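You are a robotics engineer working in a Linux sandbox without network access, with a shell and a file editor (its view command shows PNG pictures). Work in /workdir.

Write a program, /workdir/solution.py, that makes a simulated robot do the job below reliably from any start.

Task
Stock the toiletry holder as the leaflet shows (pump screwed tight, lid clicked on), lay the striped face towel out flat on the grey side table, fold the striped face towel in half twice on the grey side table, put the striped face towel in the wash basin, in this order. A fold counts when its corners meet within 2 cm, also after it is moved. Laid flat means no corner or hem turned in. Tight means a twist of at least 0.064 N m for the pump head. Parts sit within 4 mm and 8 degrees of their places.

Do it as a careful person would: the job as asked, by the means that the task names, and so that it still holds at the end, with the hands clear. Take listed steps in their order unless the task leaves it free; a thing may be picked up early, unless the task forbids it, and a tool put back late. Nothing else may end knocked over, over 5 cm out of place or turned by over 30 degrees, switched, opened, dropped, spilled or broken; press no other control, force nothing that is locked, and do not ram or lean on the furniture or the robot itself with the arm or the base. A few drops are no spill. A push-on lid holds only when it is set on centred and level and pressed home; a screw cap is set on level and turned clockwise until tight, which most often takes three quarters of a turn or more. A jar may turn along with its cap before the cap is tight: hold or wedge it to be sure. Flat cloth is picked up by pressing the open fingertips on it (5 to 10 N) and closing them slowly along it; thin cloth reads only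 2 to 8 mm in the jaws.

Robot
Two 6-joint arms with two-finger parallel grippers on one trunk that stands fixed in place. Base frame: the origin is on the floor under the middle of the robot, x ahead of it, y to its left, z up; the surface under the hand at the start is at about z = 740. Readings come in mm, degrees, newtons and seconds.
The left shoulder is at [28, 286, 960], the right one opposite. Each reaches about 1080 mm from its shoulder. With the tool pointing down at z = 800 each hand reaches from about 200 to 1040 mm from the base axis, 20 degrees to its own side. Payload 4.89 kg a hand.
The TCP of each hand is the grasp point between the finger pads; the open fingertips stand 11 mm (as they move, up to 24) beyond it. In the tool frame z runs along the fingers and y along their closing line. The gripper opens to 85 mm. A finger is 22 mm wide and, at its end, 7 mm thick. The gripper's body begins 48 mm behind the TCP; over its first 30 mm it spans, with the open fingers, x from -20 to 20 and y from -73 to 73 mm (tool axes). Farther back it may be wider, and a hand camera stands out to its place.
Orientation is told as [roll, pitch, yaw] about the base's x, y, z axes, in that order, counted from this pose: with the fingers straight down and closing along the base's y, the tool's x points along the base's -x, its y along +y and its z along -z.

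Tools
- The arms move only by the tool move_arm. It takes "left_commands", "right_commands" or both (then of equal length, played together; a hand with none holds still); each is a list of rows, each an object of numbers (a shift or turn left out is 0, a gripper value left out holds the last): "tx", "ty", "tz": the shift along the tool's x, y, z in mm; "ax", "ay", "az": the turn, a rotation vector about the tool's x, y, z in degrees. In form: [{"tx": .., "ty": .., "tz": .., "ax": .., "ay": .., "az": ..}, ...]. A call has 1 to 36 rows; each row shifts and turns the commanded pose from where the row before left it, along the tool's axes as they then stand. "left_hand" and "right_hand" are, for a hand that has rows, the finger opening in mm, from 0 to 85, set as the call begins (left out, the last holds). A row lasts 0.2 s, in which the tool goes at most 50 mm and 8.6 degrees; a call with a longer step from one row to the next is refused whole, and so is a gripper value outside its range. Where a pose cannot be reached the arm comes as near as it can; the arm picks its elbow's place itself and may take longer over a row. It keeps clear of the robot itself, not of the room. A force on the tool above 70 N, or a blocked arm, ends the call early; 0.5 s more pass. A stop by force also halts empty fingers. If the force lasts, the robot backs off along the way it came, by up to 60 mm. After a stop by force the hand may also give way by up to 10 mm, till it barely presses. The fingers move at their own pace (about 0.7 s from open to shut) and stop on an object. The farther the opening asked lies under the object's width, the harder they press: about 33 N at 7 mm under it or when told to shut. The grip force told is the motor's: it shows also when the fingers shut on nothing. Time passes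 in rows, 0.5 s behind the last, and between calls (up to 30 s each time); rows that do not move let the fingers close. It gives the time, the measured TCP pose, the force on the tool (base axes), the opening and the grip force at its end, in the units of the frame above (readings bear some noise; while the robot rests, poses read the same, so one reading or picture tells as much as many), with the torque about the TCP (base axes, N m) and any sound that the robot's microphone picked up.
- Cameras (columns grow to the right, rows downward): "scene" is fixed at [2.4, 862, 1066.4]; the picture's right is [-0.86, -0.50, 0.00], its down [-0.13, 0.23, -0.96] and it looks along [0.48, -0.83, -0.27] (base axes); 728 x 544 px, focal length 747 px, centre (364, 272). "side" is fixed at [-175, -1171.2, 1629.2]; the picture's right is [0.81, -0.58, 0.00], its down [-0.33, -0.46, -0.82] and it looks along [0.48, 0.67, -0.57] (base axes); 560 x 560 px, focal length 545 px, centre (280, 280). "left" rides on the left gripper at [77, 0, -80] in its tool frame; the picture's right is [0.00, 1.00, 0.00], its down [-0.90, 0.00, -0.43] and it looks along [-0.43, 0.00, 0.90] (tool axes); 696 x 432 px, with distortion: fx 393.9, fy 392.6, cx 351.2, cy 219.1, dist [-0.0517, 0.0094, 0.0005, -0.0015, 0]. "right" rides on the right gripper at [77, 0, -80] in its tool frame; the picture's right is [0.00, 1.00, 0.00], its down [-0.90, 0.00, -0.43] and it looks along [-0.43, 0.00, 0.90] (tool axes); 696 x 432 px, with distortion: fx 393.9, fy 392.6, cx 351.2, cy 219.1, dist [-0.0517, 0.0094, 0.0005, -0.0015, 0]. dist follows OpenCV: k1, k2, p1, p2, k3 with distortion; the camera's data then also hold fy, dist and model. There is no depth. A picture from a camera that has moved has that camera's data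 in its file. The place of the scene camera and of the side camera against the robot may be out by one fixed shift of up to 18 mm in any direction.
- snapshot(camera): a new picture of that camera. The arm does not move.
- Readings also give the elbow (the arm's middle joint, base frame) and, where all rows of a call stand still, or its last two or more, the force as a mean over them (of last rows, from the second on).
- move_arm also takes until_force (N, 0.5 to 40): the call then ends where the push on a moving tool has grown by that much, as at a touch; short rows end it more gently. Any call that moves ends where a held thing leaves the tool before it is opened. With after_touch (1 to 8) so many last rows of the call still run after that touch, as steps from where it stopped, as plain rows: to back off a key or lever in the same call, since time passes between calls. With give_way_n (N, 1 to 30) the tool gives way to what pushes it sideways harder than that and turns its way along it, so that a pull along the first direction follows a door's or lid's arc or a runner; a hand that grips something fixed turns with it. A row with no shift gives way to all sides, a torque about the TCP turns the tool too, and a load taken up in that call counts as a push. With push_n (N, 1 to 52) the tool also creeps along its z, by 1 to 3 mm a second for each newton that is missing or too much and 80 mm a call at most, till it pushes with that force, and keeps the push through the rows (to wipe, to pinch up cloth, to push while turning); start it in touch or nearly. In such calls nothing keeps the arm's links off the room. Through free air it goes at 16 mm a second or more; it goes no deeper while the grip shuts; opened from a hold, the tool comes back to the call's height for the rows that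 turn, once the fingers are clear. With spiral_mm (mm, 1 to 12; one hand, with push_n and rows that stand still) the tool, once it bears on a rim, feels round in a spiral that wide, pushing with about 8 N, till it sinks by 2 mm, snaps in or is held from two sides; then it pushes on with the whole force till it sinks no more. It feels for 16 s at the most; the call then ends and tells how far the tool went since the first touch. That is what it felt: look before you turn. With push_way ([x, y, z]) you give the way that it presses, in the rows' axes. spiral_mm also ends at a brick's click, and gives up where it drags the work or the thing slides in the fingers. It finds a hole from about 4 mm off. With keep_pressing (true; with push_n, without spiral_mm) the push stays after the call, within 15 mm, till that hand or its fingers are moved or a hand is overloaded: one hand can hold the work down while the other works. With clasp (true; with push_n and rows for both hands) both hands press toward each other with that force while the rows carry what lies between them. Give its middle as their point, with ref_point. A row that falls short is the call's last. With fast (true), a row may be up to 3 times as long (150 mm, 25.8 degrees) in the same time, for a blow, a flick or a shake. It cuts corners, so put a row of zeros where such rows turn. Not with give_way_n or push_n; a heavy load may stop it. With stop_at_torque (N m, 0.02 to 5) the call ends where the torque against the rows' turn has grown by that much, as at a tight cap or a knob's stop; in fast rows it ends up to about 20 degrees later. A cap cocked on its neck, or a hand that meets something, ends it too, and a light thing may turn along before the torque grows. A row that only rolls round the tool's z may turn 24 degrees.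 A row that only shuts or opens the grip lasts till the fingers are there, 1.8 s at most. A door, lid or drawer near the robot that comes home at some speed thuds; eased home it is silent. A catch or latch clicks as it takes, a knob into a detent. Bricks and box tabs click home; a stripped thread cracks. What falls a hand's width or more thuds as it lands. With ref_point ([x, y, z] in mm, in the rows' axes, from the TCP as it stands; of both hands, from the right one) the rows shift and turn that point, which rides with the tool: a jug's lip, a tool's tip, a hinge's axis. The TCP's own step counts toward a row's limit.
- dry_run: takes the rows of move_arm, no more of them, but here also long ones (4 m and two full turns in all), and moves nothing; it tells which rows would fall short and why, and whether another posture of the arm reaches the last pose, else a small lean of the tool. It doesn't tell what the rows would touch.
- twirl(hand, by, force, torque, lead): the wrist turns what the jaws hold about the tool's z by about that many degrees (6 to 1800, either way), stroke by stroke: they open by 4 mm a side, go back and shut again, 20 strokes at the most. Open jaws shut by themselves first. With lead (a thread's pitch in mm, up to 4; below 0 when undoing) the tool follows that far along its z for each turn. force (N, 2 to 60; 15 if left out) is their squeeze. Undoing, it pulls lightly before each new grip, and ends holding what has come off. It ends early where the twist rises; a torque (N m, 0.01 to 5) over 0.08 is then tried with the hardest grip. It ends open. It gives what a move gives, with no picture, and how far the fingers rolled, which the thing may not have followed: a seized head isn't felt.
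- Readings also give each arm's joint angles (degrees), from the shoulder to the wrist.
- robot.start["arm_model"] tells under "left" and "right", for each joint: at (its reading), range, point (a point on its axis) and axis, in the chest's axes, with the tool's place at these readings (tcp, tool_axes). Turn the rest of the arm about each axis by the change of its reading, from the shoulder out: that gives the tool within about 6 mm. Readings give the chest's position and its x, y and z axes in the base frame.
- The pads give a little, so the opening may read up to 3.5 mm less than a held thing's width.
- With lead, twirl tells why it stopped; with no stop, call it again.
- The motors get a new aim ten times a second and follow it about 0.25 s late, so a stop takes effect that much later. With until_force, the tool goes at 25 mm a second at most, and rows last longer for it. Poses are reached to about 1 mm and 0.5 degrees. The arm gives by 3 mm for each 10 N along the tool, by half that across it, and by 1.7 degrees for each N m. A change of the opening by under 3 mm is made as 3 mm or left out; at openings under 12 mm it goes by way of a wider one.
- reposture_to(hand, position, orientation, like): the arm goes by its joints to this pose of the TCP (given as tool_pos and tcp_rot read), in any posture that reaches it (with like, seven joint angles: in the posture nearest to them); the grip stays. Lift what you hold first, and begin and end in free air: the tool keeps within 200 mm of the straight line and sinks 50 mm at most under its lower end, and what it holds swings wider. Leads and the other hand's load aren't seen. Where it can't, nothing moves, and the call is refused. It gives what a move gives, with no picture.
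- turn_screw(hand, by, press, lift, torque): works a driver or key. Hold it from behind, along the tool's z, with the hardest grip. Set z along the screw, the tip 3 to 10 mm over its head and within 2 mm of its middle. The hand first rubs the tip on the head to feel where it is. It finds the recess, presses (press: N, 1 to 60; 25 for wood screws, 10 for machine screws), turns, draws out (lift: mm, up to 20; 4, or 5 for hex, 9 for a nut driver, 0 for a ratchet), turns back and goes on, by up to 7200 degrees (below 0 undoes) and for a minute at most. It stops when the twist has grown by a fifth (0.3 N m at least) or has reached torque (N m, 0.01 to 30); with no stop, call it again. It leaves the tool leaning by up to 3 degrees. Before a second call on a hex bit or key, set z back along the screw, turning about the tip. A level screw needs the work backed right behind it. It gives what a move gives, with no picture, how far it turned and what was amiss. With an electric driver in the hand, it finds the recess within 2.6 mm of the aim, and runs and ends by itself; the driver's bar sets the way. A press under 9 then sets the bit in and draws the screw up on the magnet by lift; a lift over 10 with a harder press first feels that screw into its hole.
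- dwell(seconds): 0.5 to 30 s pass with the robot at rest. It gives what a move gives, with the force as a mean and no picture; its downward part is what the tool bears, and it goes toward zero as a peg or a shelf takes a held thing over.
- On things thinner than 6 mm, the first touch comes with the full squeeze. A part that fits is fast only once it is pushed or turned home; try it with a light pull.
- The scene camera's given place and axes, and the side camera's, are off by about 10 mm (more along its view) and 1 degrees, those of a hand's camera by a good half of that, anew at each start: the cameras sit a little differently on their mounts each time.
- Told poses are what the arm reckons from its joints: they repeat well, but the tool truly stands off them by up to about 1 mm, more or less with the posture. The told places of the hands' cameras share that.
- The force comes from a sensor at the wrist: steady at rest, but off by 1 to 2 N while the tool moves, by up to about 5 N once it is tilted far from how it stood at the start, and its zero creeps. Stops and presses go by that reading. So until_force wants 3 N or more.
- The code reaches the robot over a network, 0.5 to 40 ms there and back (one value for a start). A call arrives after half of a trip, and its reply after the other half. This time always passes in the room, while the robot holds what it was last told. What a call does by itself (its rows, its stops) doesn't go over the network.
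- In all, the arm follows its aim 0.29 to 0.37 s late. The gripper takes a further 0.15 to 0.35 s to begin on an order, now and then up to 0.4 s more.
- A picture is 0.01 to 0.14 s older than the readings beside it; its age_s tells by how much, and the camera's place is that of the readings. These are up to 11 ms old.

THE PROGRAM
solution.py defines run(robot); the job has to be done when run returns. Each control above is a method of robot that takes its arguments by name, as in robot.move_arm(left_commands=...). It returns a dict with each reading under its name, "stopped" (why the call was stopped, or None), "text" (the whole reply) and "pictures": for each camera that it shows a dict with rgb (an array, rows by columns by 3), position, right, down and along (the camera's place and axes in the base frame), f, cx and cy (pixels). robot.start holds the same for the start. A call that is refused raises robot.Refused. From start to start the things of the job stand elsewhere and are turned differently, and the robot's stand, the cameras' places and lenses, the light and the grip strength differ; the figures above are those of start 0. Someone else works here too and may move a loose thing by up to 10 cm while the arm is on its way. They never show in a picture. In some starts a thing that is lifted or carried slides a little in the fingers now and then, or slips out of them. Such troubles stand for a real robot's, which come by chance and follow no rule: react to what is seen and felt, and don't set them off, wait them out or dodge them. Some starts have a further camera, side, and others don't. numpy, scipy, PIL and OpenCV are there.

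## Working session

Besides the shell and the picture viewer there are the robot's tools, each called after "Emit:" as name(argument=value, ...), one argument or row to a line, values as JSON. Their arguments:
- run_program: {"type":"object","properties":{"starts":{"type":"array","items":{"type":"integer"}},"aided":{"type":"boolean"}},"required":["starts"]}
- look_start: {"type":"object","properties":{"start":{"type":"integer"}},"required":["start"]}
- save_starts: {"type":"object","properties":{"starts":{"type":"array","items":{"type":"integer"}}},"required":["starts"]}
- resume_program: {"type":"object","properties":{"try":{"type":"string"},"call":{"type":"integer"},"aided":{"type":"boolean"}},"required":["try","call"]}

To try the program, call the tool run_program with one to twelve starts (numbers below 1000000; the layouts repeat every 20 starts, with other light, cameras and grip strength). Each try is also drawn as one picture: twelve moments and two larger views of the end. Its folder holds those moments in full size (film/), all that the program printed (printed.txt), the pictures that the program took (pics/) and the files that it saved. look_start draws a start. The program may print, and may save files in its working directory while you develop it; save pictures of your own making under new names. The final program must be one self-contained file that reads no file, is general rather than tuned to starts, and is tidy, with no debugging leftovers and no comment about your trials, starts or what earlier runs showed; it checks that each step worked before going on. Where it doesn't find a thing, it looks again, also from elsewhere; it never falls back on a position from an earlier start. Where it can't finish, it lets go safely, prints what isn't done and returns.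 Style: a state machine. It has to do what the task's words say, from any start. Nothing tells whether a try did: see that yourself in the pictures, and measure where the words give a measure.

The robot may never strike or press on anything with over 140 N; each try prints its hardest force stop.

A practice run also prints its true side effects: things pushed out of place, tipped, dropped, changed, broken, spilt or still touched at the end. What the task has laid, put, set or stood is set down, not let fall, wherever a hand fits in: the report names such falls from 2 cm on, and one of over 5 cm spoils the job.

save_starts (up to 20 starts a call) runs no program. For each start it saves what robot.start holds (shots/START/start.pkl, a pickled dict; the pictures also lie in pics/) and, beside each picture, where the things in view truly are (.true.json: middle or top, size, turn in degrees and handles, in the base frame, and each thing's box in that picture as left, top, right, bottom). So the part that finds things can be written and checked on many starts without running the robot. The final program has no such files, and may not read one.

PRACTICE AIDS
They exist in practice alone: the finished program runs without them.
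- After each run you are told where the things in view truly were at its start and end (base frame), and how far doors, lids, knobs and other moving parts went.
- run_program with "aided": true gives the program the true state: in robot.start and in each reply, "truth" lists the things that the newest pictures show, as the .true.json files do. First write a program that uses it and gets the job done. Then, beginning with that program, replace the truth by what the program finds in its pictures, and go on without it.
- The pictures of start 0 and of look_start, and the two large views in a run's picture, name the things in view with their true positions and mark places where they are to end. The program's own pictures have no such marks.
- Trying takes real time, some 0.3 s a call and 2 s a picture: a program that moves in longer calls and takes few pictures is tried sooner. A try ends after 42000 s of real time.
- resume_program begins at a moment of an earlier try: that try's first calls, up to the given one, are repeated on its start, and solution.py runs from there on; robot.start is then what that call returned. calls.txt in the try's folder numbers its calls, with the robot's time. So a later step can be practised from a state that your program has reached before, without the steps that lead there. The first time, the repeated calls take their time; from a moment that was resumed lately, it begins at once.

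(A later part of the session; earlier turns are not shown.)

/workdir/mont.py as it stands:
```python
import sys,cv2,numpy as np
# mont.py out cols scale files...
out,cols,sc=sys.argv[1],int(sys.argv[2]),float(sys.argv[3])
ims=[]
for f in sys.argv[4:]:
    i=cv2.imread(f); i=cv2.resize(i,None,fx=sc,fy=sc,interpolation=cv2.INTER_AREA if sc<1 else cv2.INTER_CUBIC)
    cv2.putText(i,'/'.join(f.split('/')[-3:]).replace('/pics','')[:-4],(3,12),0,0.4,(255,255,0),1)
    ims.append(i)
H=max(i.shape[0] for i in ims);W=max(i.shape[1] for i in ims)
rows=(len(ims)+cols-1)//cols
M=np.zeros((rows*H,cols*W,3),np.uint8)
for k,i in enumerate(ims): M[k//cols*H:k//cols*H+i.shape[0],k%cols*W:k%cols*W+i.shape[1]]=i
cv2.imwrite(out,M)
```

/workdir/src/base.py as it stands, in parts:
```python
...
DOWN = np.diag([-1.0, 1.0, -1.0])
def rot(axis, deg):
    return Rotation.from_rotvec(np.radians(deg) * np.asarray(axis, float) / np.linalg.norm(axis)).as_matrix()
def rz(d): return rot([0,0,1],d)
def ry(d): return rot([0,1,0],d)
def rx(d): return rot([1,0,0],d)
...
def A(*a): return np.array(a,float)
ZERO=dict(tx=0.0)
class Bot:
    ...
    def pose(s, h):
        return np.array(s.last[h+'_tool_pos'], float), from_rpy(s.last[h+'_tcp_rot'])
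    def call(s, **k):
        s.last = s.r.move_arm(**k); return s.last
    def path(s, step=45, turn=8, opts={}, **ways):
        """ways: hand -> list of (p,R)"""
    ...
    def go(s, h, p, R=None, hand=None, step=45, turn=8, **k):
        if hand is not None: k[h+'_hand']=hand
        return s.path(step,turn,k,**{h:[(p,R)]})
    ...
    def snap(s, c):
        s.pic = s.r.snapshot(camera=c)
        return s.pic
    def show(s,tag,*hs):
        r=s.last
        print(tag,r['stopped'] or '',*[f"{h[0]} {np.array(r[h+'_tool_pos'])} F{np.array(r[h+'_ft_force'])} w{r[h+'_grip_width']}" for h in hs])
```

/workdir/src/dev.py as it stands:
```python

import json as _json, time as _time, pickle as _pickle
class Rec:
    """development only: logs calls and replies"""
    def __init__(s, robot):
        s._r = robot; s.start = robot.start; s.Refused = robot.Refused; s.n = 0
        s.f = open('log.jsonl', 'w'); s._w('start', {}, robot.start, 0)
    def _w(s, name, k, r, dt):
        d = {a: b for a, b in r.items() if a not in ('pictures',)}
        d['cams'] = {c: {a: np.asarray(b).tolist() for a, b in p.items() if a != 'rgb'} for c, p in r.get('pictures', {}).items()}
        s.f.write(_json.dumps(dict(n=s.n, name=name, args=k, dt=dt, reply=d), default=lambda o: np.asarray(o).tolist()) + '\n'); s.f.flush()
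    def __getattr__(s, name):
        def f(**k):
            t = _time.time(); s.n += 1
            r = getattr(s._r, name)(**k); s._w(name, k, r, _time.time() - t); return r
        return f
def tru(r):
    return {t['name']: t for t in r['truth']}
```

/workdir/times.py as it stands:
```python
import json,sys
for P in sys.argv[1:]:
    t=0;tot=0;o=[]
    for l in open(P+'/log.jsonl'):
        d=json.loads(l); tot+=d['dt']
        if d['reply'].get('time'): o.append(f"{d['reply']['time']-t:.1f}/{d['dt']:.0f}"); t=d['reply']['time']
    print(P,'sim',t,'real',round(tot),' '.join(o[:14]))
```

```bash
cd /workdir
cat > src/x2.py <<'E'
def corners(r,tag=''):
    t=tru(r)['striped face towel']; print('  C',tag,np.array(t['own_corners']).astype(int).tolist(),t['lies_open'],t['top_z'])
    return np.array(t['own_corners'])
def tipext(w): return 11+math.sqrt(57.15**2-(37.2-(85-w)/2)**2)-43.4
def unit(v): v=np.array(v,float); return v/np.linalg.norm(v)
def pinch(b,G,w=36,tilt=8,push=7):
    """G: hand->(point, inward, yaw)"""
    P={};R={}
    for h,(p,bis,yaw) in G.items():
        R[h]=rot(np.cross(bis,[0,0,1]),tilt)@rz(yaw)@DOWN
        tip=np.array([p[0],p[1],740+(w/2+7)*math.sin(math.radians(tilt))])
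        P[h]=tip-R[h][:,2]*tipext(w)
    b.path(opts={h+'_hand':w for h in G},**{h:[(P[h]+[0,0,70],R[h]),(P[h]+[0,0,20],R[h]),(P[h]+[0,0,3],R[h])] for h in P})
    b.call(**{h+'_commands':[ZERO]*3 for h in G},push_n=push)
    b.call(**{h+'_commands':[ZERO]*1 for h in G},**{h+'_hand':0 for h in G},push_n=push); b.show('shut',*G)
    for h in G: b.snap(h)
def release(b,hs,w=24):
    b.call(**{h+'_commands':[ZERO]*1 for h in hs},**{h+'_hand':w for h in hs})
    b.path(step=20,**{h:[(b.pose(h)[0]+[0,0,60],None)] for h in hs})
def sdf(P,t,k='centre'):
    a=np.radians(t['yaw']);c=np.array(t[k][:2]);d=P-c
    u=np.abs(d@[np.cos(a),np.sin(a)])-t['size'][0]/2;v=np.abs(d@[-np.sin(a),np.cos(a)])-t['size'][1]/2
    return np.hypot(np.maximum(u,0),np.maximum(v,0))+np.minimum(np.maximum(u,v),0)
def run(robot):
    robot=Rec(robot); b=Bot(robot); T=tru(robot.start)
    c=corners(robot.start)
    key=(round(robot.start['left_tool_pos'][0]),round(robot.start['left_tool_pos'][1]))
    V={(493,363):(36,8,8,36,8,6),(718,284):(44,14,5,44,14,5),(516,468):(44,14,0,44,14,0),(586,368):(50,22,0,56,20,4),(627,376):(36,10,4,36,10,0),(569,350):(44,12,12,50,14,10),(592,470):(40,24,0,44,26,0),(578,392):(30,8,0,60,22,0)}[key]
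    print(V)
    tb=T['grey side table']['top']; x0=tb[0]-345
    ba=T['wash basin']
    yb=T['toiletry board']['centre'][1]-120
    yc=yb-28-208; xn=x0+40; xf=xn+268
    G={}
    for h,k,bis in (('left',3,A(.32,-.95,0)),('right',2,A(-.45,.89,0))):
        G[h]=(c[k]+10*bis,bis,math.degrees(math.atan(-bis[0]/bis[1])))
    pinch(b,G,40,9)
    RL=rz(45)@DOWN;RR=rz(-45)@DOWN
    x,y=c[:,0].mean()-20,c[:,1].mean()
    b.path(left=[([x,y+140,880],DOWN),([xf+20,yc+185,1050],RL),([xf+45,yc+200,1050],RL)],right=[([x,y-140,880],DOWN),([xf+20,yc-185,1050],RR),([xf+45,yc-200,1050],RR)],step=35)
    b.show('up','left','right')
    if b.last['stopped']: return
    W=[(xf+15,1035),(xf-30,1005),(xn+60,815),(xn+25,782),(xn+5,769)]
    b.path(left=[([x,yc+200,z],RL) for x,z in W],right=[([x,yc-200,z],RR) for x,z in W],step=30); b.show('laid','left','right')
    release(b,['left','right'])
    b.path(left=[([xf-50,yc+220,950],DOWN)],right=[([xn+100,yc-80,1100],ry(20)@DOWN)],step=48)
    c=corners(b.snap('right'),'flat')
    # fold 1: 0,1 -> 3,2
    w,inn,tilt=V[:3]
    ey=unit(c[0]-c[1]); ey[2]=0; ex=np.cross(ey,[0,0,1]); yaw=math.degrees(math.atan2(ex[1],ex[0]))
    side=16
    G={'left':(c[0]-ex*inn-ey*side,-ex,yaw+90),'right':(c[1]-ex*inn+ey*side,-ex,yaw-90)}
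    b.path(left=[(G['left'][0]+[0,0,200],rz(yaw+90)@DOWN)],right=[(G['right'][0]+[0,0,200],rz(yaw-90)@DOWN)])
    pinch(b,G,w,tilt)
    ways={}
    for h,a,e,s in (('left',0,3,-1),('right',1,2,1)):
        p0=b.pose(h)[0]; p1=c[e]+s*ey*side+ex*8; p1[2]=773; R=rz(G[h][2])@DOWN
        ways[h]=[(p0+(p1-p0)*t+[0,0,z],R) for t,z in ((.1,35),(.3,80),(.5,95),(.75,65),(.92,25),(1,0))]
    b.path(step=30,**ways); b.show('over','left','right'); corners(b.snap('left'),'held');b.snap('right')
    release(b,['left','right'])
    b.path(left=[([xn+60,yc+220,950],DOWN)],right=[([xn+100,yc-80,1050],ry(20)@DOWN)],step=48)
    c=corners(b.snap('right'),'fold1')
    b.go('right',[450,-400,1050],DOWN)
    # fold 2
    w,inn,tilt=V[3:]
    ey=unit(c[3]-c[2]); ey[2]=0; ex=np.cross(ey,[0,0,1]); yaw=math.degrees(math.atan2(ex[1],ex[0]))
    pinch(b,{'left':((c[0]+c[3])/2+ex*60-ey*inn,-ey,yaw)},w,tilt)
    p0=b.pose('left')[0]; p1=(c[1]+c[2])/2+ex*60+ey*8; p1[2]=779; R=rz(yaw)@DOWN
    b.path(step=30,left=[(p0+(p1-p0)*t+[0,0,z],rx(-a)@R) for t,z,a in ((.1,50,0),(.3,120,0),(.5,145,0),(.75,100,5),(.92,35,15),(1,0,15))]); b.show('over','left'); corners(b.snap('left'),'held');b.snap('scene')
    release(b,['left'])
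    b.go('left',[xn+80,yc-100,980],ry(20)@DOWN)
    c=corners(b.snap('left'),'fold2');b.snap('scene')
E
cat src/base.py src/dev.py src/x2.py > solution.py
```

```text
(no output)
```

Emit:
run_program(
  starts=[2,4,6,9,12,15,16,17],
  aided=true,
)

```text
start 2: the program ran to its end; ended at 55 s after 37 calls; force stops 0; side effects: none; picture: runs/006_start2/film.png
truly, at the start (base frame, mm): toiletry holder middle [570.0, 323.0, 763.0], turned -95.0 degrees; body wash bottle middle [471.0, 436.0, 787.0], turned -109.0 degrees; soap dish middle [444.0, 253.0, 755.0], turned -95.0 degrees; guest soap middle [299.0, 435.0, 755.0], turned -22.0 degrees; sipping beaker middle [320.0, 240.0, 781.0], turned -166.0 degrees; pump head middle [437.0, 318.0, 765.0], turned -29.0 degrees; spout lid middle [316.0, 326.0, 761.0], turned -112.0 degrees; striped face towel middle [499.0, -30.0, 765.0], its own corners [[581.0, 46.0, 743.0], [495.0, -81.0, 742.0], [531.0, -145.0, 743.0], [419.0, 98.0, 746.0]], 28% lying open; grey side table top [610.0, -20.0, 740.0], turned -90.0 degrees; basin top [490.0, -395.0, 744.0], turned -90.0 degrees; pump stand middle [451.0, 339.0, 771.0], turned -95.0 degrees; toiletry board middle [470.0, 331.0, 743.0], turned -95.0 degrees; bed bath leaflet middle [775.0, -18.0, 873.0], turned -85.0 degrees; wash basin middle [490.0, -395.0, 765.0], turned -90.0 degrees; green school t-shirt middle [778.0, 344.0, 772.0], its own corners (two of the hem, then the upper outer ends) [[699.0, 340.0, 741.0], [771.0, 348.0, 741.0], [827.0, 246.0, 741.0], [723.0, 421.0, 741.0]], the middle of its top edge [862.0, 321.0, 745.0], 20% lying open
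truly, at the end (base frame, mm): toiletry holder middle [570.0, 323.0, 763.0], turned -95.0 degrees; body wash bottle middle [471.0, 436.0, 787.0], turned -109.0 degrees; soap dish middle [444.0, 253.0, 755.0], turned -95.0 degrees; guest soap middle [299.0, 435.0, 755.0], turned -22.0 degrees; sipping beaker middle [320.0, 240.0, 781.0], turned -166.0 degrees; pump head middle [437.0, 318.0, 765.0], turned -29.0 degrees; spout lid middle [316.0, 326.0, 761.0], turned -112.0 degrees; striped face towel middle [359.0, -150.0, 752.0], its own corners [[292.0, -255.0, 755.0], [280.0, -239.0, 754.0], [293.0, -246.0, 743.0], [307.0, -244.0, 766.0]], 27% lying open; grey side table top [610.0, -20.0, 740.0], turned -90.0 degrees; basin top [490.0, -395.0, 744.0], turned -90.0 degrees; wash basin middle [490.0, -395.0, 765.0], turned -90.0 degrees; bed bath leaflet middle [775.0, -18.0, 873.0], turned -85.0 degrees
  C  [[581, 46, 743], [495, -81, 742], [531, -145, 743], [419, 98, 746]] 0.28 805.0
(36, 8, 8, 36, 8, 6)
shut  l [421.1  91.2 765.8] F[-1.2  0.6  6.4] w2.2 r [ 527.8 -137.6  766.2] F[0.1 2.2 6.7] w3.0
up  l [ 617.4  174.6 1048.4] F[ 0.1 -3.6 -0.1] w1.9 r [ 619.1 -222.5 1046.3] F[-0.6  4.   0.4] w2.2
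laid  l [312.2 176.  768.6] F[ 0.4 -5.3  1.1] w1.9 r [ 312.6 -224.8  770.8] F[1.6 5.3 6.6] w2.2
  C flat [[585, 177, 743], [557, -240, 743], [293, -228, 750], [310, 176, 750]] 0.99 754.0
shut  l [578.8 161.  765.1] F[-0.2  0.6  8.2] w3.0 r [ 552.3 -223.4  766.6] F[-0.6  1.1  6.8] w4.1
over  l [317.  159.5 771. ] F[ 0.8 -0.2  2.2] w2.2 r [ 301.7 -213.2  771.2] F[1.3 0.2 5.7] w4.1
  C held [[318, 171, 761], [302, -230, 746], [290, -232, 742], [314, 180, 742]] 0.49 763.0
  C fold1 [[308, 172, 750], [287, -226, 761], [296, -235, 743], [321, 179, 746]] 0.5 761.0
shut  l [374.5 166.3 768.6] F[ 0.6 -1.9  8.6] w5.5
over  l [ 353.7 -226.7  778.1] F[ 0.3  3.6 13.6] w4.4
  C held [[298, -248, 775], [283, -241, 757], [294, -249, 743], [341, -206, 773]] 0.25 793.0
  C fold2 [[292, -255, 755], [280, -239, 754], [293, -246, 743], [307, -244, 766]] 0.27 789.0

start 4: the program ran to its end; ended at 56 s after 37 calls; force stops 0; side effects: none; picture: runs/006_start4/film.png
truly, at the start (base frame, mm): toiletry holder middle [652.0, 243.0, 763.0], turned 85.0 degrees; body wash bottle middle [565.0, 426.0, 783.0], turned 87.0 degrees; soap dish middle [540.0, 195.0, 755.0], turned -90.0 degrees; guest soap middle [461.0, 386.0, 757.0], turned 12.0 degrees; sipping beaker middle [438.0, 190.0, 781.0], turned -90.0 degrees; pump head middle [517.0, 294.0, 764.0], turned -123.0 degrees; spout lid middle [421.0, 293.0, 761.0], turned 155.0 degrees; striped face towel middle [600.0, -91.0, 764.0], its own corners [[670.0, 15.0, 743.0], [599.0, -142.0, 742.0], [642.0, -201.0, 743.0], [509.0, 37.0, 746.0]], 28% lying open; grey side table top [710.0, -70.0, 740.0], turned -90.0 degrees; basin top [639.0, -430.0, 744.0], turned -85.0 degrees; green school t-shirt middle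 [878.0, 294.0, 772.0], its own corners (two of the hem, then the upper outer ends) [[799.0, 290.0, 741.0], [871.0, 298.0, 741.0], [927.0, 196.0, 741.0], [823.0, 371.0, 741.0]], the middle of its top edge [962.0, 271.0, 745.0], 20% lying open; pump stand middle [540.0, 281.0, 771.0], turned -90.0 degrees; toiletry board middle [560.0, 275.0, 743.0], turned -90.0 degrees; spiral notebook middle [895.0, 600.0, 783.0], turned -180.0 degrees; bed bath leaflet middle [909.0, -73.0, 873.0], turned -88.0 degrees; wash basin middle [639.0, -430.0, 765.0], turned -85.0 degrees
truly, at the end (base frame, mm): toiletry holder middle [652.0, 243.0, 763.0], turned 85.0 degrees; body wash bottle middle [565.0, 426.0, 783.0], turned 87.0 degrees; soap dish middle [540.0, 195.0, 755.0], turned -90.0 degrees; guest soap middle [461.0, 386.0, 757.0], turned 12.0 degrees; sipping beaker middle [438.0, 190.0, 781.0], turned -90.0 degrees; pump head middle [517.0, 294.0, 764.0], turned -123.0 degrees; spout lid middle [421.0, 293.0, 761.0], turned 155.0 degrees; striped face towel middle [425.0, -218.0, 753.0], its own corners [[335.0, -315.0, 736.0], [337.0, -290.0, 739.0], [363.0, -301.0, 743.0], [368.0, -319.0, 756.0]], 27% lying open; grey side table top [710.0, -70.0, 740.0], turned -90.0 degrees; basin top [639.0, -430.0, 744.0], turned -85.0 degrees; wash basin middle [639.0, -430.0, 765.0], turned -85.0 degrees
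  C  [[670, 15, 743], [599, -142, 742], [642, -201, 743], [509, 37, 746]] 0.28 804.0
(44, 14, 5, 44, 14, 5)
shut  l [511.7  30.  766.5] F[ 0.9 -0.2  7.8] w3.1 r [ 639.1 -195.   768.3] F[-0.1 -0.7  6.5] w3.6
up  l [ 718.9  113.9 1048.1] F[  0.4 -16.   -0.2] w3.6 r [ 717.9 -274.5 1048.3] F[-0.2 14.7 -0.3] w4.4
laid  l [411.9 123.  772. ] F[  2.6 -21.7   4.4] w2.9 r [ 411.3 -283.9  772.2] F[ 1.4 21.6  7.1] w5.7
  C flat [[670, 98, 743], [620, -315, 744], [359, -285, 748], [394, 111, 750]] 0.97 750.0
shut  l [656.2  83.8 767.1] F[-2.1  0.   6.9] w4.7 r [ 609.9 -297.1  766.4] F[-1.3 -0.2  7.3] w4.7
over  l [400.3  93.8 771.3] F[ 1.  -0.5  2.7] w4.7 r [ 368.4 -270.7  771.5] F[ 1.4 -0.6  3. ] w4.7
  C held [[402, 107, 748], [367, -285, 751], [359, -290, 743], [405, 121, 745]] 0.46 779.0
  C fold1 [[371, 107, 744], [340, -282, 752], [366, -292, 744], [410, 119, 750]] 0.51 767.0
shut  l [449.6  94.2 769.4] F[ 0.7 -0.9  7.1] w12.5
over  l [ 412.9 -285.3  780.2] F[ 1.1  3.2 12.2] w12.0
  C held [[340, -307, 781], [337, -290, 751], [364, -300, 743], [384, -267, 764]] 0.24 793.0
  C fold2 [[335, -315, 736], [337, -290, 739], [363, -301, 743], [368, -319, 756]] 0.27 780.0

start 6: the program ran to its end; ended at 56 s after 37 calls; force stops 0; side effects: none; picture: runs/006_start6/film.png
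truly, at the start (base frame, mm): toiletry holder middle [610.0, 375.0, 763.0], turned -90.0 degrees; body wash bottle middle [490.0, 455.0, 787.0], turned -90.0 degrees; soap dish middle [490.0, 295.0, 755.0], turned -90.0 degrees; guest soap middle [395.0, 455.0, 757.0], turned -90.0 degrees; sipping beaker middle [388.0, 290.0, 781.0], turned -90.0 degrees; pump head middle [438.0, 391.0, 758.0], turned -67.0 degrees; spout lid middle [347.0, 369.0, 761.0], turned -123.0 degrees; striped face towel middle [536.0, 31.0, 765.0], its own corners [[600.0, 140.0, 743.0], [533.0, -19.0, 742.0], [579.0, -79.0, 743.0], [452.0, 164.0, 746.0]], 28% lying open; grey side table top [660.0, 30.0, 740.0], turned -90.0 degrees; basin top [508.0, -313.0, 744.0], turned -90.0 degrees; pump stand middle [490.0, 381.0, 771.0], turned -90.0 degrees; toiletry board middle [510.0, 375.0, 743.0], turned -90.0 degrees; wash basin middle [508.0, -313.0, 765.0], turned -90.0 degrees; bed bath leaflet middle [862.0, 46.0, 873.0], turned -82.0 degrees; green school t-shirt middle [828.0, 394.0, 772.0], its own corners (two of the hem, then the upper outer ends) [[749.0, 390.0, 741.0], [821.0, 398.0, 741.0], [877.0, 296.0, 741.0], [773.0, 471.0, 741.0]], the middle of its top edge [912.0, 371.0, 745.0], 20% lying open
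truly, at the end (base frame, mm): toiletry holder middle [610.0, 375.0, 763.0], turned -90.0 degrees; body wash bottle middle [490.0, 455.0, 787.0], turned -90.0 degrees; soap dish middle [490.0, 295.0, 755.0], turned -90.0 degrees; guest soap middle [395.0, 455.0, 757.0], turned -90.0 degrees; sipping beaker middle [388.0, 290.0, 781.0], turned -90.0 degrees; pump head middle [438.0, 391.0, 758.0], turned -67.0 degrees; spout lid middle [347.0, 369.0, 761.0], turned -123.0 degrees; striped face towel middle [387.0, -106.0, 754.0], its own corners [[298.0, -206.0, 751.0], [295.0, -179.0, 745.0], [324.0, -188.0, 743.0], [333.0, -206.0, 770.0]], 26% lying open; grey side table top [660.0, 30.0, 740.0], turned -90.0 degrees; basin top [507.0, -314.0, 744.0], turned -90.0 degrees; wash basin middle [507.0, -314.0, 765.0], turned -90.0 degrees
  C  [[600, 140, 743], [533, -19, 742], [579, -79, 743], [452, 164, 746]] 0.28 807.0
(44, 14, 0, 44, 14, 0)
shut  l [454.1 157.3 766.4] F[-0.9  0.2  6.4] w3.2 r [575.3 -71.7 765.9] F[-0.2  2.4  7.4] w3.2
up  l [ 669.5  217.7 1046.7] F[-0.1 -5.5 -0.4] w3.2 r [ 668.9 -179.1 1047. ] F[-0.1  6.  -1.2] w2.8
laid  l [361.3 220.7 770.9] F[  1.6 -11.4   3.9] w3.5 r [ 362.6 -183.5  771.5] F[ 1.1 11.6  4.1] w2.8
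  C flat [[629, 216, 743], [587, -199, 743], [319, -177, 745], [352, 219, 751]] 0.97 751.0
shut  l [612.8 201.4 766.9] F[-3.   0.4  9.2] w4.8 r [ 575.2 -181.4  766.9] F[0.2 1.7 7.6] w4.8
over  l [359.1 203.  770.7] F[ 0.8 -0.5  3.4] w4.8 r [ 329.7 -163.4  770.8] F[1.4 0.2 3.9] w4.8
  C held [[361, 217, 747], [329, -178, 748], [324, -184, 742], [364, 229, 743]] 0.45 777.0
  C fold1 [[328, 215, 744], [305, -176, 757], [331, -185, 743], [369, 227, 748]] 0.51 764.0
shut  l [407.1 201.3 770.1] F[ 0.3 -0.5  8.9] w12.5
over  l [ 378.  -177.7  779.7] F[-1.   4.1 13.3] w12.0
  C held [[305, -192, 784], [297, -178, 754], [324, -189, 743], [355, -158, 766]] 0.25 792.0
  C fold2 [[298, -206, 751], [295, -179, 745], [324, -188, 743], [333, -206, 770]] 0.26 795.0

start 9: the program ran to its end; ended at 62 s after 37 calls; force stops 0; side effects: none; picture: runs/006_start9/film.png
truly, at the start (base frame, mm): toiletry holder middle [639.0, 380.0, 763.0], turned -88.0 degrees; body wash bottle middle [468.0, 482.0, 787.0], turned -178.0 degrees; soap dish middle [522.0, 295.0, 755.0], turned -88.0 degrees; guest soap middle [379.0, 462.0, 757.0], turned 21.0 degrees; sipping beaker middle [384.0, 289.0, 781.0], turned 29.0 degrees; pump head middle [553.0, 361.0, 760.0], turned -22.0 degrees; spout lid middle [419.0, 370.0, 761.0], turned -88.0 degrees; striped face towel middle [563.0, -5.0, 765.0], its own corners [[621.0, 104.0, 743.0], [559.0, -53.0, 742.0], [606.0, -117.0, 743.0], [475.0, 127.0, 746.0]], 28% lying open; grey side table top [660.0, 30.0, 740.0], turned -90.0 degrees; basin top [565.0, -318.0, 744.0], turned -85.0 degrees; pump stand middle [519.0, 381.0, 771.0], turned -88.0 degrees; toiletry board middle [539.0, 376.0, 743.0], turned -88.0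 degrees; green school t-shirt middle [828.0, 394.0, 772.0], its own corners (two of the hem, then the upper outer ends) [[749.0, 390.0, 741.0], [821.0, 398.0, 741.0], [877.0, 296.0, 741.0], [773.0, 471.0, 741.0]], the middle of its top edge [912.0, 371.0, 745.0], 20% lying open; wash basin middle [565.0, -318.0, 765.0], turned -85.0 degrees; bed bath leaflet middle [845.0, 35.0, 873.0], turned -85.0 degrees
truly, at the end (base frame, mm): toiletry holder middle [639.0, 380.0, 763.0], turned -88.0 degrees; body wash bottle middle [468.0, 482.0, 787.0], turned -178.0 degrees; soap dish middle [522.0, 295.0, 755.0], turned -88.0 degrees; guest soap middle [379.0, 462.0, 757.0], turned 21.0 degrees; sipping beaker middle [384.0, 289.0, 781.0], turned 29.0 degrees; pump head middle [553.0, 361.0, 760.0], turned -22.0 degrees; spout lid middle [419.0, 370.0, 761.0], turned -88.0 degrees; striped face towel middle [405.0, -152.0, 758.0], its own corners [[332.0, -260.0, 766.0], [421.0, -218.0, 744.0], [316.0, -211.0, 747.0], [400.0, -244.0, 797.0]], 25% lying open; grey side table top [660.0, 30.0, 740.0], turned -90.0 degrees; basin top [569.0, -332.0, 744.0], turned -82.0 degrees; wash basin middle [569.0, -332.0, 765.0], turned -82.0 degrees; bed bath leaflet middle [845.0, 35.0, 873.0], turned -85.0 degrees
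  C  [[621, 104, 743], [559, -53, 742], [606, -117, 743], [475, 127, 746]] 0.28 808.0
(50, 22, 0, 56, 20, 4)
shut  l [477.5 119.7 766.3] F[ 0.1 -1.3  6.2] w2.7 r [ 603.  -110.5  767.4] F[-0.1  0.5  6.9] w4.3
up  l [ 669.   215.6 1048.2] F[  0.1 -14.2  -0.1] w2.4 r [ 668.8 -175.4 1047.6] F[-1.4 13.9 -0.9] w4.3
laid  l [361.6 222.2 770.2] F[  1.9 -26.3   2.6] w2.7 r [ 364.8 -178.4  773.7] F[ 2.  25.  11.7] w3.5
  C flat [[624, 215, 743], [543, -155, 744], [332, -187, 752], [349, 203, 751]] 0.94 760.0
shut  l [599.  203.4 767.9] F[ 0.8 -1.9  6.9] w4.3 r [ 525.3 -134.3  767.3] F[-2.6 -1.2  8. ] w4.3
over  l [353.9 184.8 771. ] F[ 2. -1.  5.] w4.3 r [ 343.9 -172.   774.1] F[1.2 1.8 6.2] w4.3
  C held [[358, 200, 748], [416, -206, 761], [314, -224, 747], [361, 177, 741]] 0.39 768.0
  C fold1 [[336, 191, 761], [424, -208, 757], [320, -224, 747], [367, 176, 743]] 0.4 770.0
shut  l [409.6 156.6 769.2] F[ 0.8 -3.7 11.6] w7.6
over  l [ 432.2 -213.9  776.6] F[0.4 2.2 9.8] w7.3
  C held [[389, -230, 784], [418, -226, 741], [317, -211, 746], [406, -198, 764]] 0.22 804.0
  C fold2 [[332, -260, 766], [421, -218, 744], [316, -211, 747], [400, -244, 797]] 0.25 799.0

start 12: the program ran to its end; ended at 57 s after 37 calls; force stops 0; side effects: none; picture: runs/006_start12/film.png
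truly, at the start (base frame, mm): toiletry holder middle [571.0, 325.0, 763.0], turned -91.0 degrees; body wash bottle middle [489.0, 439.0, 787.0], turned 81.0 degrees; soap dish middle [450.0, 247.0, 755.0], turned -91.0 degrees; guest soap middle [357.0, 408.0, 757.0], turned -91.0 degrees; sipping beaker middle [348.0, 243.0, 781.0], turned -91.0 degrees; pump head middle [442.0, 298.0, 764.0], turned -162.0 degrees; spout lid middle [351.0, 327.0, 761.0], turned -91.0 degrees; striped face towel middle [504.0, -15.0, 764.0], its own corners [[574.0, 92.0, 743.0], [497.0, -60.0, 742.0], [531.0, -130.0, 743.0], [420.0, 105.0, 746.0]], 27% lying open; grey side table top [610.0, -20.0, 740.0], turned -90.0 degrees; basin top [523.0, -365.0, 744.0], turned -92.0 degrees; bed bath leaflet middle [791.0, -10.0, 873.0], turned -95.0 degrees; green school t-shirt middle [778.0, 344.0, 772.0], its own corners (two of the hem, then the upper outer ends) [[699.0, 340.0, 741.0], [771.0, 348.0, 741.0], [827.0, 246.0, 741.0], [723.0, 421.0, 741.0]], the middle of its top edge [862.0, 321.0, 745.0], 20% lying open; wash basin middle [523.0, -365.0, 765.0], turned -92.0 degrees; pump stand middle [451.0, 333.0, 771.0], turned -91.0 degrees; toiletry board middle [471.0, 326.0, 743.0], turned -91.0 degrees; spiral notebook middle [795.0, 650.0, 783.0], turned -180.0 degrees
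truly, at the end (base frame, mm): toiletry holder middle [571.0, 325.0, 763.0], turned -91.0 degrees; body wash bottle middle [489.0, 439.0, 787.0], turned 81.0 degrees; soap dish middle [450.0, 247.0, 755.0], turned -91.0 degrees; guest soap middle [357.0, 408.0, 757.0], turned -91.0 degrees; sipping beaker middle [348.0, 243.0, 781.0], turned -91.0 degrees; pump head middle [442.0, 298.0, 764.0], turned -162.0 degrees; spout lid middle [351.0, 327.0, 761.0], turned -91.0 degrees; striped face towel middle [356.0, -146.0, 754.0], its own corners [[275.0, -242.0, 746.0], [279.0, -218.0, 749.0], [284.0, -232.0, 743.0], [300.0, -251.0, 751.0]], 26% lying open; grey side table top [610.0, -20.0, 740.0], turned -90.0 degrees; basin top [523.0, -365.0, 744.0], turned -92.0 degrees; wash basin middle [523.0, -365.0, 765.0], turned -92.0 degrees; bed bath leaflet middle [791.0, -10.0, 873.0], turned -95.0 degrees
truly, parts that move: art kit box lid turns from 90 (shut) to 0 (open) degrees: 0 at the start, 0 to 0 on the way, 0 at the end
  C  [[574, 92, 743], [497, -60, 742], [531, -130, 743], [420, 105, 746]] 0.27 808.0
(36, 10, 4, 36, 10, 0)
shut  l [423.3  97.4 766.6] F[-0.2 -1.1  5.6] w2.7 r [ 527.8 -122.9  766.4] F[-0.4  2.3  7.9] w2.4
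up  l [ 618.7  167.6 1047.3] F[ 0.3 -5.8  0.1] w2.7 r [ 619.6 -227.  1047.6] F[-0.6  6.  -0.2] w2.4
laid  l [312.3 171.3 770.3] F[  0.8 -11.5   4.8] w2.7 r [ 312.6 -230.3  773.9] F[ 3.3 11.  11.3] w2.4
  C flat [[577, 181, 743], [549, -234, 744], [283, -223, 743], [300, 177, 750]] 0.98 750.0
shut  l [568.1 165.7 767.1] F[-1.4  0.7  8.1] w3.6 r [ 540.2 -217.7  767.1] F[-1.6 -0.4  8.3] w2.7
over  l [307.2 159.8 770.8] F[0.8 0.3 4.2] w2.7 r [ 293.3 -208.1  770.3] F[1.5 0.4 5. ] w2.4
  C held [[308, 172, 762], [293, -215, 762], [281, -227, 743], [312, 181, 742]] 0.49 766.0
  C fold1 [[286, 167, 750], [284, -214, 753], [289, -228, 743], [317, 182, 748]] 0.51 765.0
shut  l [361.5 160.  770.2] F[-0.6 -0.9  6.9] w6.8
over  l [ 346.8 -216.7  780.3] F[-0.1  4.2 13.2] w4.8
  C held [[282, -234, 779], [279, -219, 751], [283, -232, 743], [329, -187, 769]] 0.24 791.0
  C fold2 [[275, -242, 746], [279, -218, 749], [284, -232, 743], [300, -251, 751]] 0.26 792.0

start 15: the program ran to its end; ended at 55 s after 37 calls; force stops 0; side effects: none; picture: runs/006_start15/film.png
truly, at the start (base frame, mm): toiletry holder middle [601.0, 291.0, 763.0], turned -79.0 degrees; body wash bottle middle [487.0, 361.0, 787.0], turned -120.0 degrees; soap dish middle [440.0, 195.0, 755.0], turned -90.0 degrees; guest soap middle [307.0, 362.0, 757.0], turned -137.0 degrees; sipping beaker middle [338.0, 190.0, 781.0], turned -90.0 degrees; pump head middle [464.0, 296.0, 764.0], turned 125.0 degrees; spout lid middle [325.0, 271.0, 761.0], turned 46.0 degrees; striped face towel middle [474.0, -57.0, 764.0], its own corners [[549.0, 40.0, 743.0], [476.0, -102.0, 742.0], [510.0, -164.0, 747.0], [411.0, 80.0, 746.0]], 27% lying open; grey side table top [610.0, -70.0,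 740.0], turned -90.0 degrees; basin top [528.0, -429.0, 744.0], turned -94.0 degrees; bed bath leaflet middle [810.0, -76.0, 873.0], turned -84.0 degrees; pump stand middle [440.0, 281.0, 771.0], turned -90.0 degrees; toiletry board middle [460.0, 275.0, 743.0], turned -90.0 degrees; green school t-shirt middle [778.0, 294.0, 772.0], its own corners (two of the hem, then the upper outer ends) [[699.0, 290.0, 741.0], [771.0, 298.0, 741.0], [827.0, 196.0, 741.0], [723.0, 371.0, 741.0]], the middle of its top edge [862.0, 271.0, 745.0], 20% lying open; wash basin middle [528.0, -429.0, 765.0], turned -94.0 degrees; spiral notebook middle [795.0, 600.0, 783.0], turned -180.0 degrees
truly, at the end (base frame, mm): toiletry holder middle [601.0, 291.0, 763.0], turned -79.0 degrees; body wash bottle middle [487.0, 361.0, 787.0], turned -120.0 degrees; soap dish middle [440.0, 195.0, 755.0], turned -90.0 degrees; guest soap middle [307.0, 362.0, 757.0], turned -137.0 degrees; sipping beaker middle [338.0, 190.0, 781.0], turned -90.0 degrees; pump head middle [464.0, 296.0, 764.0], turned 125.0 degrees; spout lid middle [325.0, 271.0, 761.0], turned 46.0 degrees; striped face towel middle [365.0, -222.0, 754.0], its own corners [[299.0, -328.0, 755.0], [299.0, -302.0, 750.0], [287.0, -309.0, 748.0], [291.0, -316.0, 756.0]], 26% lying open; grey side table top [610.0, -70.0, 740.0], turned -90.0 degrees; basin top [528.0, -430.0, 744.0], turned -94.0 degrees; wash basin middle [528.0, -430.0, 765.0], turned -94.0 degrees
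  C  [[549, 40, 743], [476, -102, 742], [510, -164, 747], [411, 80, 746]] 0.27 808.0
(44, 12, 12, 50, 14, 10)
shut  l [413.8  72.7 765.3] F[0.5 0.5 6.8] w3.2 r [ 507.6 -158.4  771.8] F[-1.1 -0.8  7. ] w2.9
up  l [ 618.1  115.4 1047.3] F[  1.3 -12.2   0.2] w2.3 r [ 617.4 -277.  1048.3] F[-1.  12.5 -1. ] w2.9
laid  l [312.  118.7 770.4] F[  1.5 -20.7   1.8] w2.3 r [ 312.2 -281.   772. ] F[ 1.  21.1  8.9] w2.9
  C flat [[571, 115, 743], [558, -299, 755], [294, -293, 755], [296, 93, 748]] 0.97 760.0
shut  l [562.7  99.2 766.9] F[0.8 2.  9.6] w3.5 r [ 549.6 -281.   767.7] F[-3.1  1.8 10.5] w3.5
over  l [302.9  77.  769.5] F[2.2 0.  5. ] w1.7 r [ 304.1 -277.3  772.9] F[ 2.2  0.3 11.5] w2.9
  C held [[303, 90, 744], [304, -293, 766], [279, -302, 749], [288, 89, 746]] 0.5 766.0
  C fold1 [[305, 87, 750], [297, -297, 755], [288, -305, 750], [295, 92, 748]] 0.52 762.0
shut  l [359.8  78.4 768.8] F[ 0.2 -0.3  8.9] w7.5
over  l [ 353.1 -293.6  780.1] F[0.6 3.5 7.2] w4.9
  C held [[303, -300, 779], [299, -307, 752], [287, -315, 749], [323, -270, 788]] 0.25 794.0
  C fold2 [[299, -328, 755], [299, -302, 750], [287, -309, 748], [291, -316, 756]] 0.26 806.0

start 16: the program ran to its end; ended at 59 s after 37 calls; force stops 0; side effects: none; picture: runs/006_start16/film.png
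truly, at the start (base frame, mm): toiletry holder middle [590.0, 376.0, 763.0], turned -108.0 degrees; body wash bottle middle [420.0, 485.0, 787.0], turned 127.0 degrees; soap dish middle [440.0, 295.0, 755.0], turned -90.0 degrees; guest soap middle [308.0, 462.0, 757.0], turned -118.0 degrees; sipping beaker middle [313.0, 243.0, 779.0], turned -72.0 degrees; pump head middle [428.0, 357.0, 763.0], turned -32.0 degrees; spout lid middle [340.0, 374.0, 761.0], turned -90.0 degrees; striped face towel middle [483.0, 27.0, 764.0], its own corners [[543.0, 140.0, 743.0], [479.0, -20.0, 742.0], [521.0, -87.0, 743.0], [397.0, 157.0, 746.0]], 29% lying open; grey side table top [610.0, 30.0, 740.0], turned -90.0 degrees; basin top [587.0, -338.0, 744.0], turned -91.0 degrees; pump stand middle [440.0, 381.0, 771.0], turned -90.0 degrees; toiletry board middle [460.0, 375.0, 743.0], turned -90.0 degrees; green school t-shirt middle [778.0, 394.0, 772.0], its own corners (two of the hem, then the upper outer ends) [[699.0, 390.0, 741.0], [771.0, 398.0, 741.0], [827.0, 296.0, 741.0], [723.0, 471.0, 741.0]], the middle of its top edge [862.0, 371.0, 745.0], 20% lying open; bed bath leaflet middle [741.0, 19.0, 873.0], turned -89.0 degrees; wash basin middle [587.0, -338.0, 765.0], turned -91.0 degrees; spiral notebook middle [795.0, 700.0, 783.0], turned -180.0 degrees
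truly, at the end (base frame, mm): toiletry holder middle [590.0, 376.0, 763.0], turned -108.0 degrees; body wash bottle middle [420.0, 485.0, 787.0], turned 127.0 degrees; soap dish middle [440.0, 295.0, 755.0], turned -90.0 degrees; guest soap middle [308.0, 462.0, 757.0], turned -118.0 degrees; sipping beaker middle [267.0, 265.0, 775.0], turned -94.0 degrees; pump head middle [428.0, 357.0, 763.0], turned -32.0 degrees; spout lid middle [340.0, 374.0, 761.0], turned -90.0 degrees; striped face towel middle [362.0, -129.0, 752.0], its own corners [[260.0, -220.0, 743.0], [258.0, -180.0, 743.0], [290.0, -194.0, 743.0], [313.0, -233.0, 749.0]], 29% lying open; grey side table top [610.0, 30.0, 740.0], turned -90.0 degrees; basin top [587.0, -338.0, 744.0], turned -91.0 degrees; wash basin middle [587.0, -338.0, 765.0], turned -91.0 degrees; bed bath leaflet middle [741.0, 19.0, 873.0], turned -89.0 degrees
truly, parts that move: art kit box right front ear turns from 90 (shut) to 0 (open) degrees: -0 at the start, -0 to -0 on the way, -0 at the end
  C  [[543, 140, 743], [479, -20, 742], [521, -87, 743], [397, 157, 746]] 0.29 808.0
(40, 24, 0, 44, 26, 0)
shut  l [399.5 150.1 766.7] F[-0.8 -0.5  5.8] w2.8 r [518.1 -79.7 765.8] F[-1.6 -0.3  6.9] w3.1
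up  l [ 618.6  219.9 1047.2] F[-0.6 -5.6  0.7] w2.8 r [ 617.3 -179.6 1048.3] F[-0.5  5.1 -0.2] w2.8
laid  l [323.4 214.9 794. ] F[ 16.5 -11.3  61.8] w2.4 r [ 311.8 -183.   772. ] F[2.3 5.8 7.9] w2.8
  C flat [[585, 214, 743], [549, -201, 743], [293, -188, 752], [306, 213, 750]] 0.98 755.0
shut  l [560.6 199.3 767.9] F[ 0.  -1.5  8.6] w6.6 r [ 527.4 -182.7  767.3] F[1.3 0.8 7.1] w4.5
over  l [311.8 196.2 773.1] F[0.5 0.1 1.5] w6.3 r [ 302.1 -173.9  772.5] F[1.7 0.2 6. ] w3.8
  C held [[315, 213, 747], [320, -180, 747], [296, -193, 742], [326, 218, 749]] 0.44 764.0
  C fold1 [[315, 214, 761], [336, -191, 755], [302, -192, 744], [332, 220, 749]] 0.45 763.0
shut  l [381.5 186.6 770.3] F[-0.8 -1.2  6.4] w10.8
over  l [ 379.9 -188.5  781.3] F[-1.   4.  13.9] w10.8
  C held [[277, -165, 793], [258, -180, 745], [290, -194, 743], [347, -159, 766]] 0.24 793.0
  C fold2 [[260, -220, 743], [258, -180, 743], [290, -194, 743], [313, -233, 749]] 0.29 777.0

start 17: the program ran to its end; ended at 54 s after 37 calls; force stops 0; side effects: none; picture: runs/006_start17/film.png
truly, at the start (base frame, mm): toiletry holder middle [660.0, 325.0, 763.0], turned -90.0 degrees; body wash bottle middle [529.0, 428.0, 787.0], turned -156.0 degrees; soap dish middle [531.0, 262.0, 755.0], turned 92.0 degrees; guest soap middle [424.0, 410.0, 757.0], turned 147.0 degrees; sipping beaker middle [403.0, 223.0, 781.0], turned 80.0 degrees; pump head middle [534.0, 331.0, 785.0], turned -90.0 degrees; spout lid middle [422.0, 323.0, 761.0], turned -107.0 degrees; striped face towel middle [615.0, -49.0, 765.0], its own corners [[678.0, 63.0, 743.0], [612.0, -96.0, 742.0], [653.0, -161.0, 743.0], [522.0, 79.0, 746.0]], 28% lying open; grey side table top [710.0, -20.0, 740.0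], turned -90.0 degrees; basin top [601.0, -377.0, 744.0], turned -94.0 degrees; pump stand middle [540.0, 331.0, 771.0], turned -90.0 degrees; toiletry board middle [560.0, 325.0, 743.0], turned -90.0 degrees; wash basin middle [601.0, -377.0, 765.0], turned -94.0 degrees; bed bath leaflet middle [850.0, -9.0, 873.0], turned -88.0 degrees; green school t-shirt middle [878.0, 344.0, 772.0], its own corners (two of the hem, then the upper outer ends) [[799.0, 340.0, 741.0], [871.0, 348.0, 741.0], [927.0, 246.0, 741.0], [823.0, 421.0, 741.0]], the middle of its top edge [962.0, 321.0, 745.0], 20% lying open
truly, at the end (base frame, mm): toiletry holder middle [660.0, 325.0, 763.0], turned -90.0 degrees; body wash bottle middle [529.0, 428.0, 787.0], turned -156.0 degrees; soap dish middle [531.0, 262.0, 755.0], turned 92.0 degrees; guest soap middle [424.0, 410.0, 757.0], turned 147.0 degrees; sipping beaker middle [391.0, 224.0, 780.0], turned 80.0 degrees; pump head middle [534.0, 331.0, 785.0], turned -90.0 degrees; spout lid middle [422.0, 323.0, 761.0], turned -107.0 degrees; striped face towel middle [507.0, -32.0, 757.0], its own corners [[512.0, -94.0, 762.0], [504.0, -50.0, 762.0], [499.0, -83.0, 754.0], [528.0, -87.0, 783.0]], 33% lying open; grey side table top [710.0, -20.0, 740.0], turned -90.0 degrees; basin top [601.0, -377.0, 744.0], turned -94.0 degrees; wash basin middle [601.0, -377.0, 765.0], turned -94.0 degrees; bed bath leaflet middle [850.0, -9.0, 873.0], turned -88.0 degrees
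  C  [[678, 63, 743], [612, -96, 742], [653, -161, 743], [522, 79, 746]] 0.28 808.0
(30, 8, 0, 60, 22, 0)
shut  l [524.8  71.9 766.3] F[-0.7 -0.2  7.5] w2.9 r [ 649.9 -154.5  766.5] F[ 0.6 -1.3  6.7] w2.9
up  l [ 717.5  165.9 1047.4] F[ 0.  -9.4 -0.9] w2.9 r [ 718.8 -227.6 1048.6] F[0.  9.7 0.2] w3.2
laid stopped in row 16 (right hand): the held thing left the tool; the commanded pose is now the measured one l [411.7 174.3 768.7] F[0.8 0.1 2.2] w2.9 r [ 409.3 -237.8  768.4] F[0.5 0.4 0.2] w0.0
  C flat [[677, 175, 743], [607, -235, 744], [516, -69, 749], [407, 197, 752]] 0.84 771.0
shut  l [667.1 160.7 769. ] F[-1.   0.2  8.8] w3.6 r [ 601.8 -216.3  770.3] F[-0.7  2.8 10.4] w5.2
over  l [412.8 179.  772.8] F[ 2.6 -0.6  8.9] w3.6 r [527.9 -55.9 774.3] F[ 1.9 -2.8 16.5] w2.9
  C held [[415, 193, 745], [528, -71, 745], [505, -91, 757], [424, 208, 754]] 0.49 775.0
  C fold1 [[401, 190, 767], [502, -49, 778], [503, -92, 758], [426, 210, 755]] 0.5 778.0
shut  l [477.  193.9 770. ] F[-0.6 -2.2  7. ] w4.9
over  l [558.9 -47.6 777.8] F[-0.9  1.5  7.8] w4.3
  C held [[511, -96, 761], [507, -52, 760], [500, -84, 754], [529, -35, 779]] 0.32 793.0
  C fold2 [[512, -94, 762], [504, -50, 762], [499, -83, 754], [528, -87, 783]] 0.33 793.0
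```

```bash
cd /workdir; python3 times.py runs/006* | cut -c1-60; ls runs/006_start2/pics/*.png | tr '\n' ' ' | sed 's/runs.006_start2.pics.//g'; python3 - <<'E'
import glob,subprocess
fs=[]
for s in (2,12,15,9):
    l=sorted(f for f in glob.glob(f'runs/006_start{s}/pics/*.png') if '000_' not in f)
    fs+=[l[2],l[7],l[9],l[11]]
subprocess.run(['python3','mont.py','v/a.png','4','0.52']+fs)
E
```

```text
runs/006_start12 sim 56.6 real 573 3.2/13 1.3/11 1.5/20 3.1/
runs/006_start15 sim 55.0 real 556 2.9/11 1.2/12 1.7/22 3.1/
runs/006_start16 sim 58.9 real 609 3.0/10 1.2/9 1.5/16 3.0/3
runs/006_start17 sim 53.4 real 557 3.1/13 1.2/12 1.9/25 2.9/
runs/006_start2 sim 55.2 real 570 3.1/12 1.3/12 2.3/28 3.0/4
runs/006_start4 sim 56.2 real 586 3.1/12 1.3/14 2.4/34 3.2/3
runs/006_start6 sim 56.1 real 568 3.1/12 1.4/13 1.5/20 3.2/3
runs/006_start9 sim 61.6 real 674 2.9/12 1.3/13 5.7/81 2.9/3
000_left.png 000_right.png 000_scene.png 000_side.png 005_left.png 006_right.png 014_right.png 020_left.png 021_right.png 024_left.png 025_right.png 030_right.png 036_left.png 039_left.png 040_scene.png 045_left.png 046_scene.png 
```

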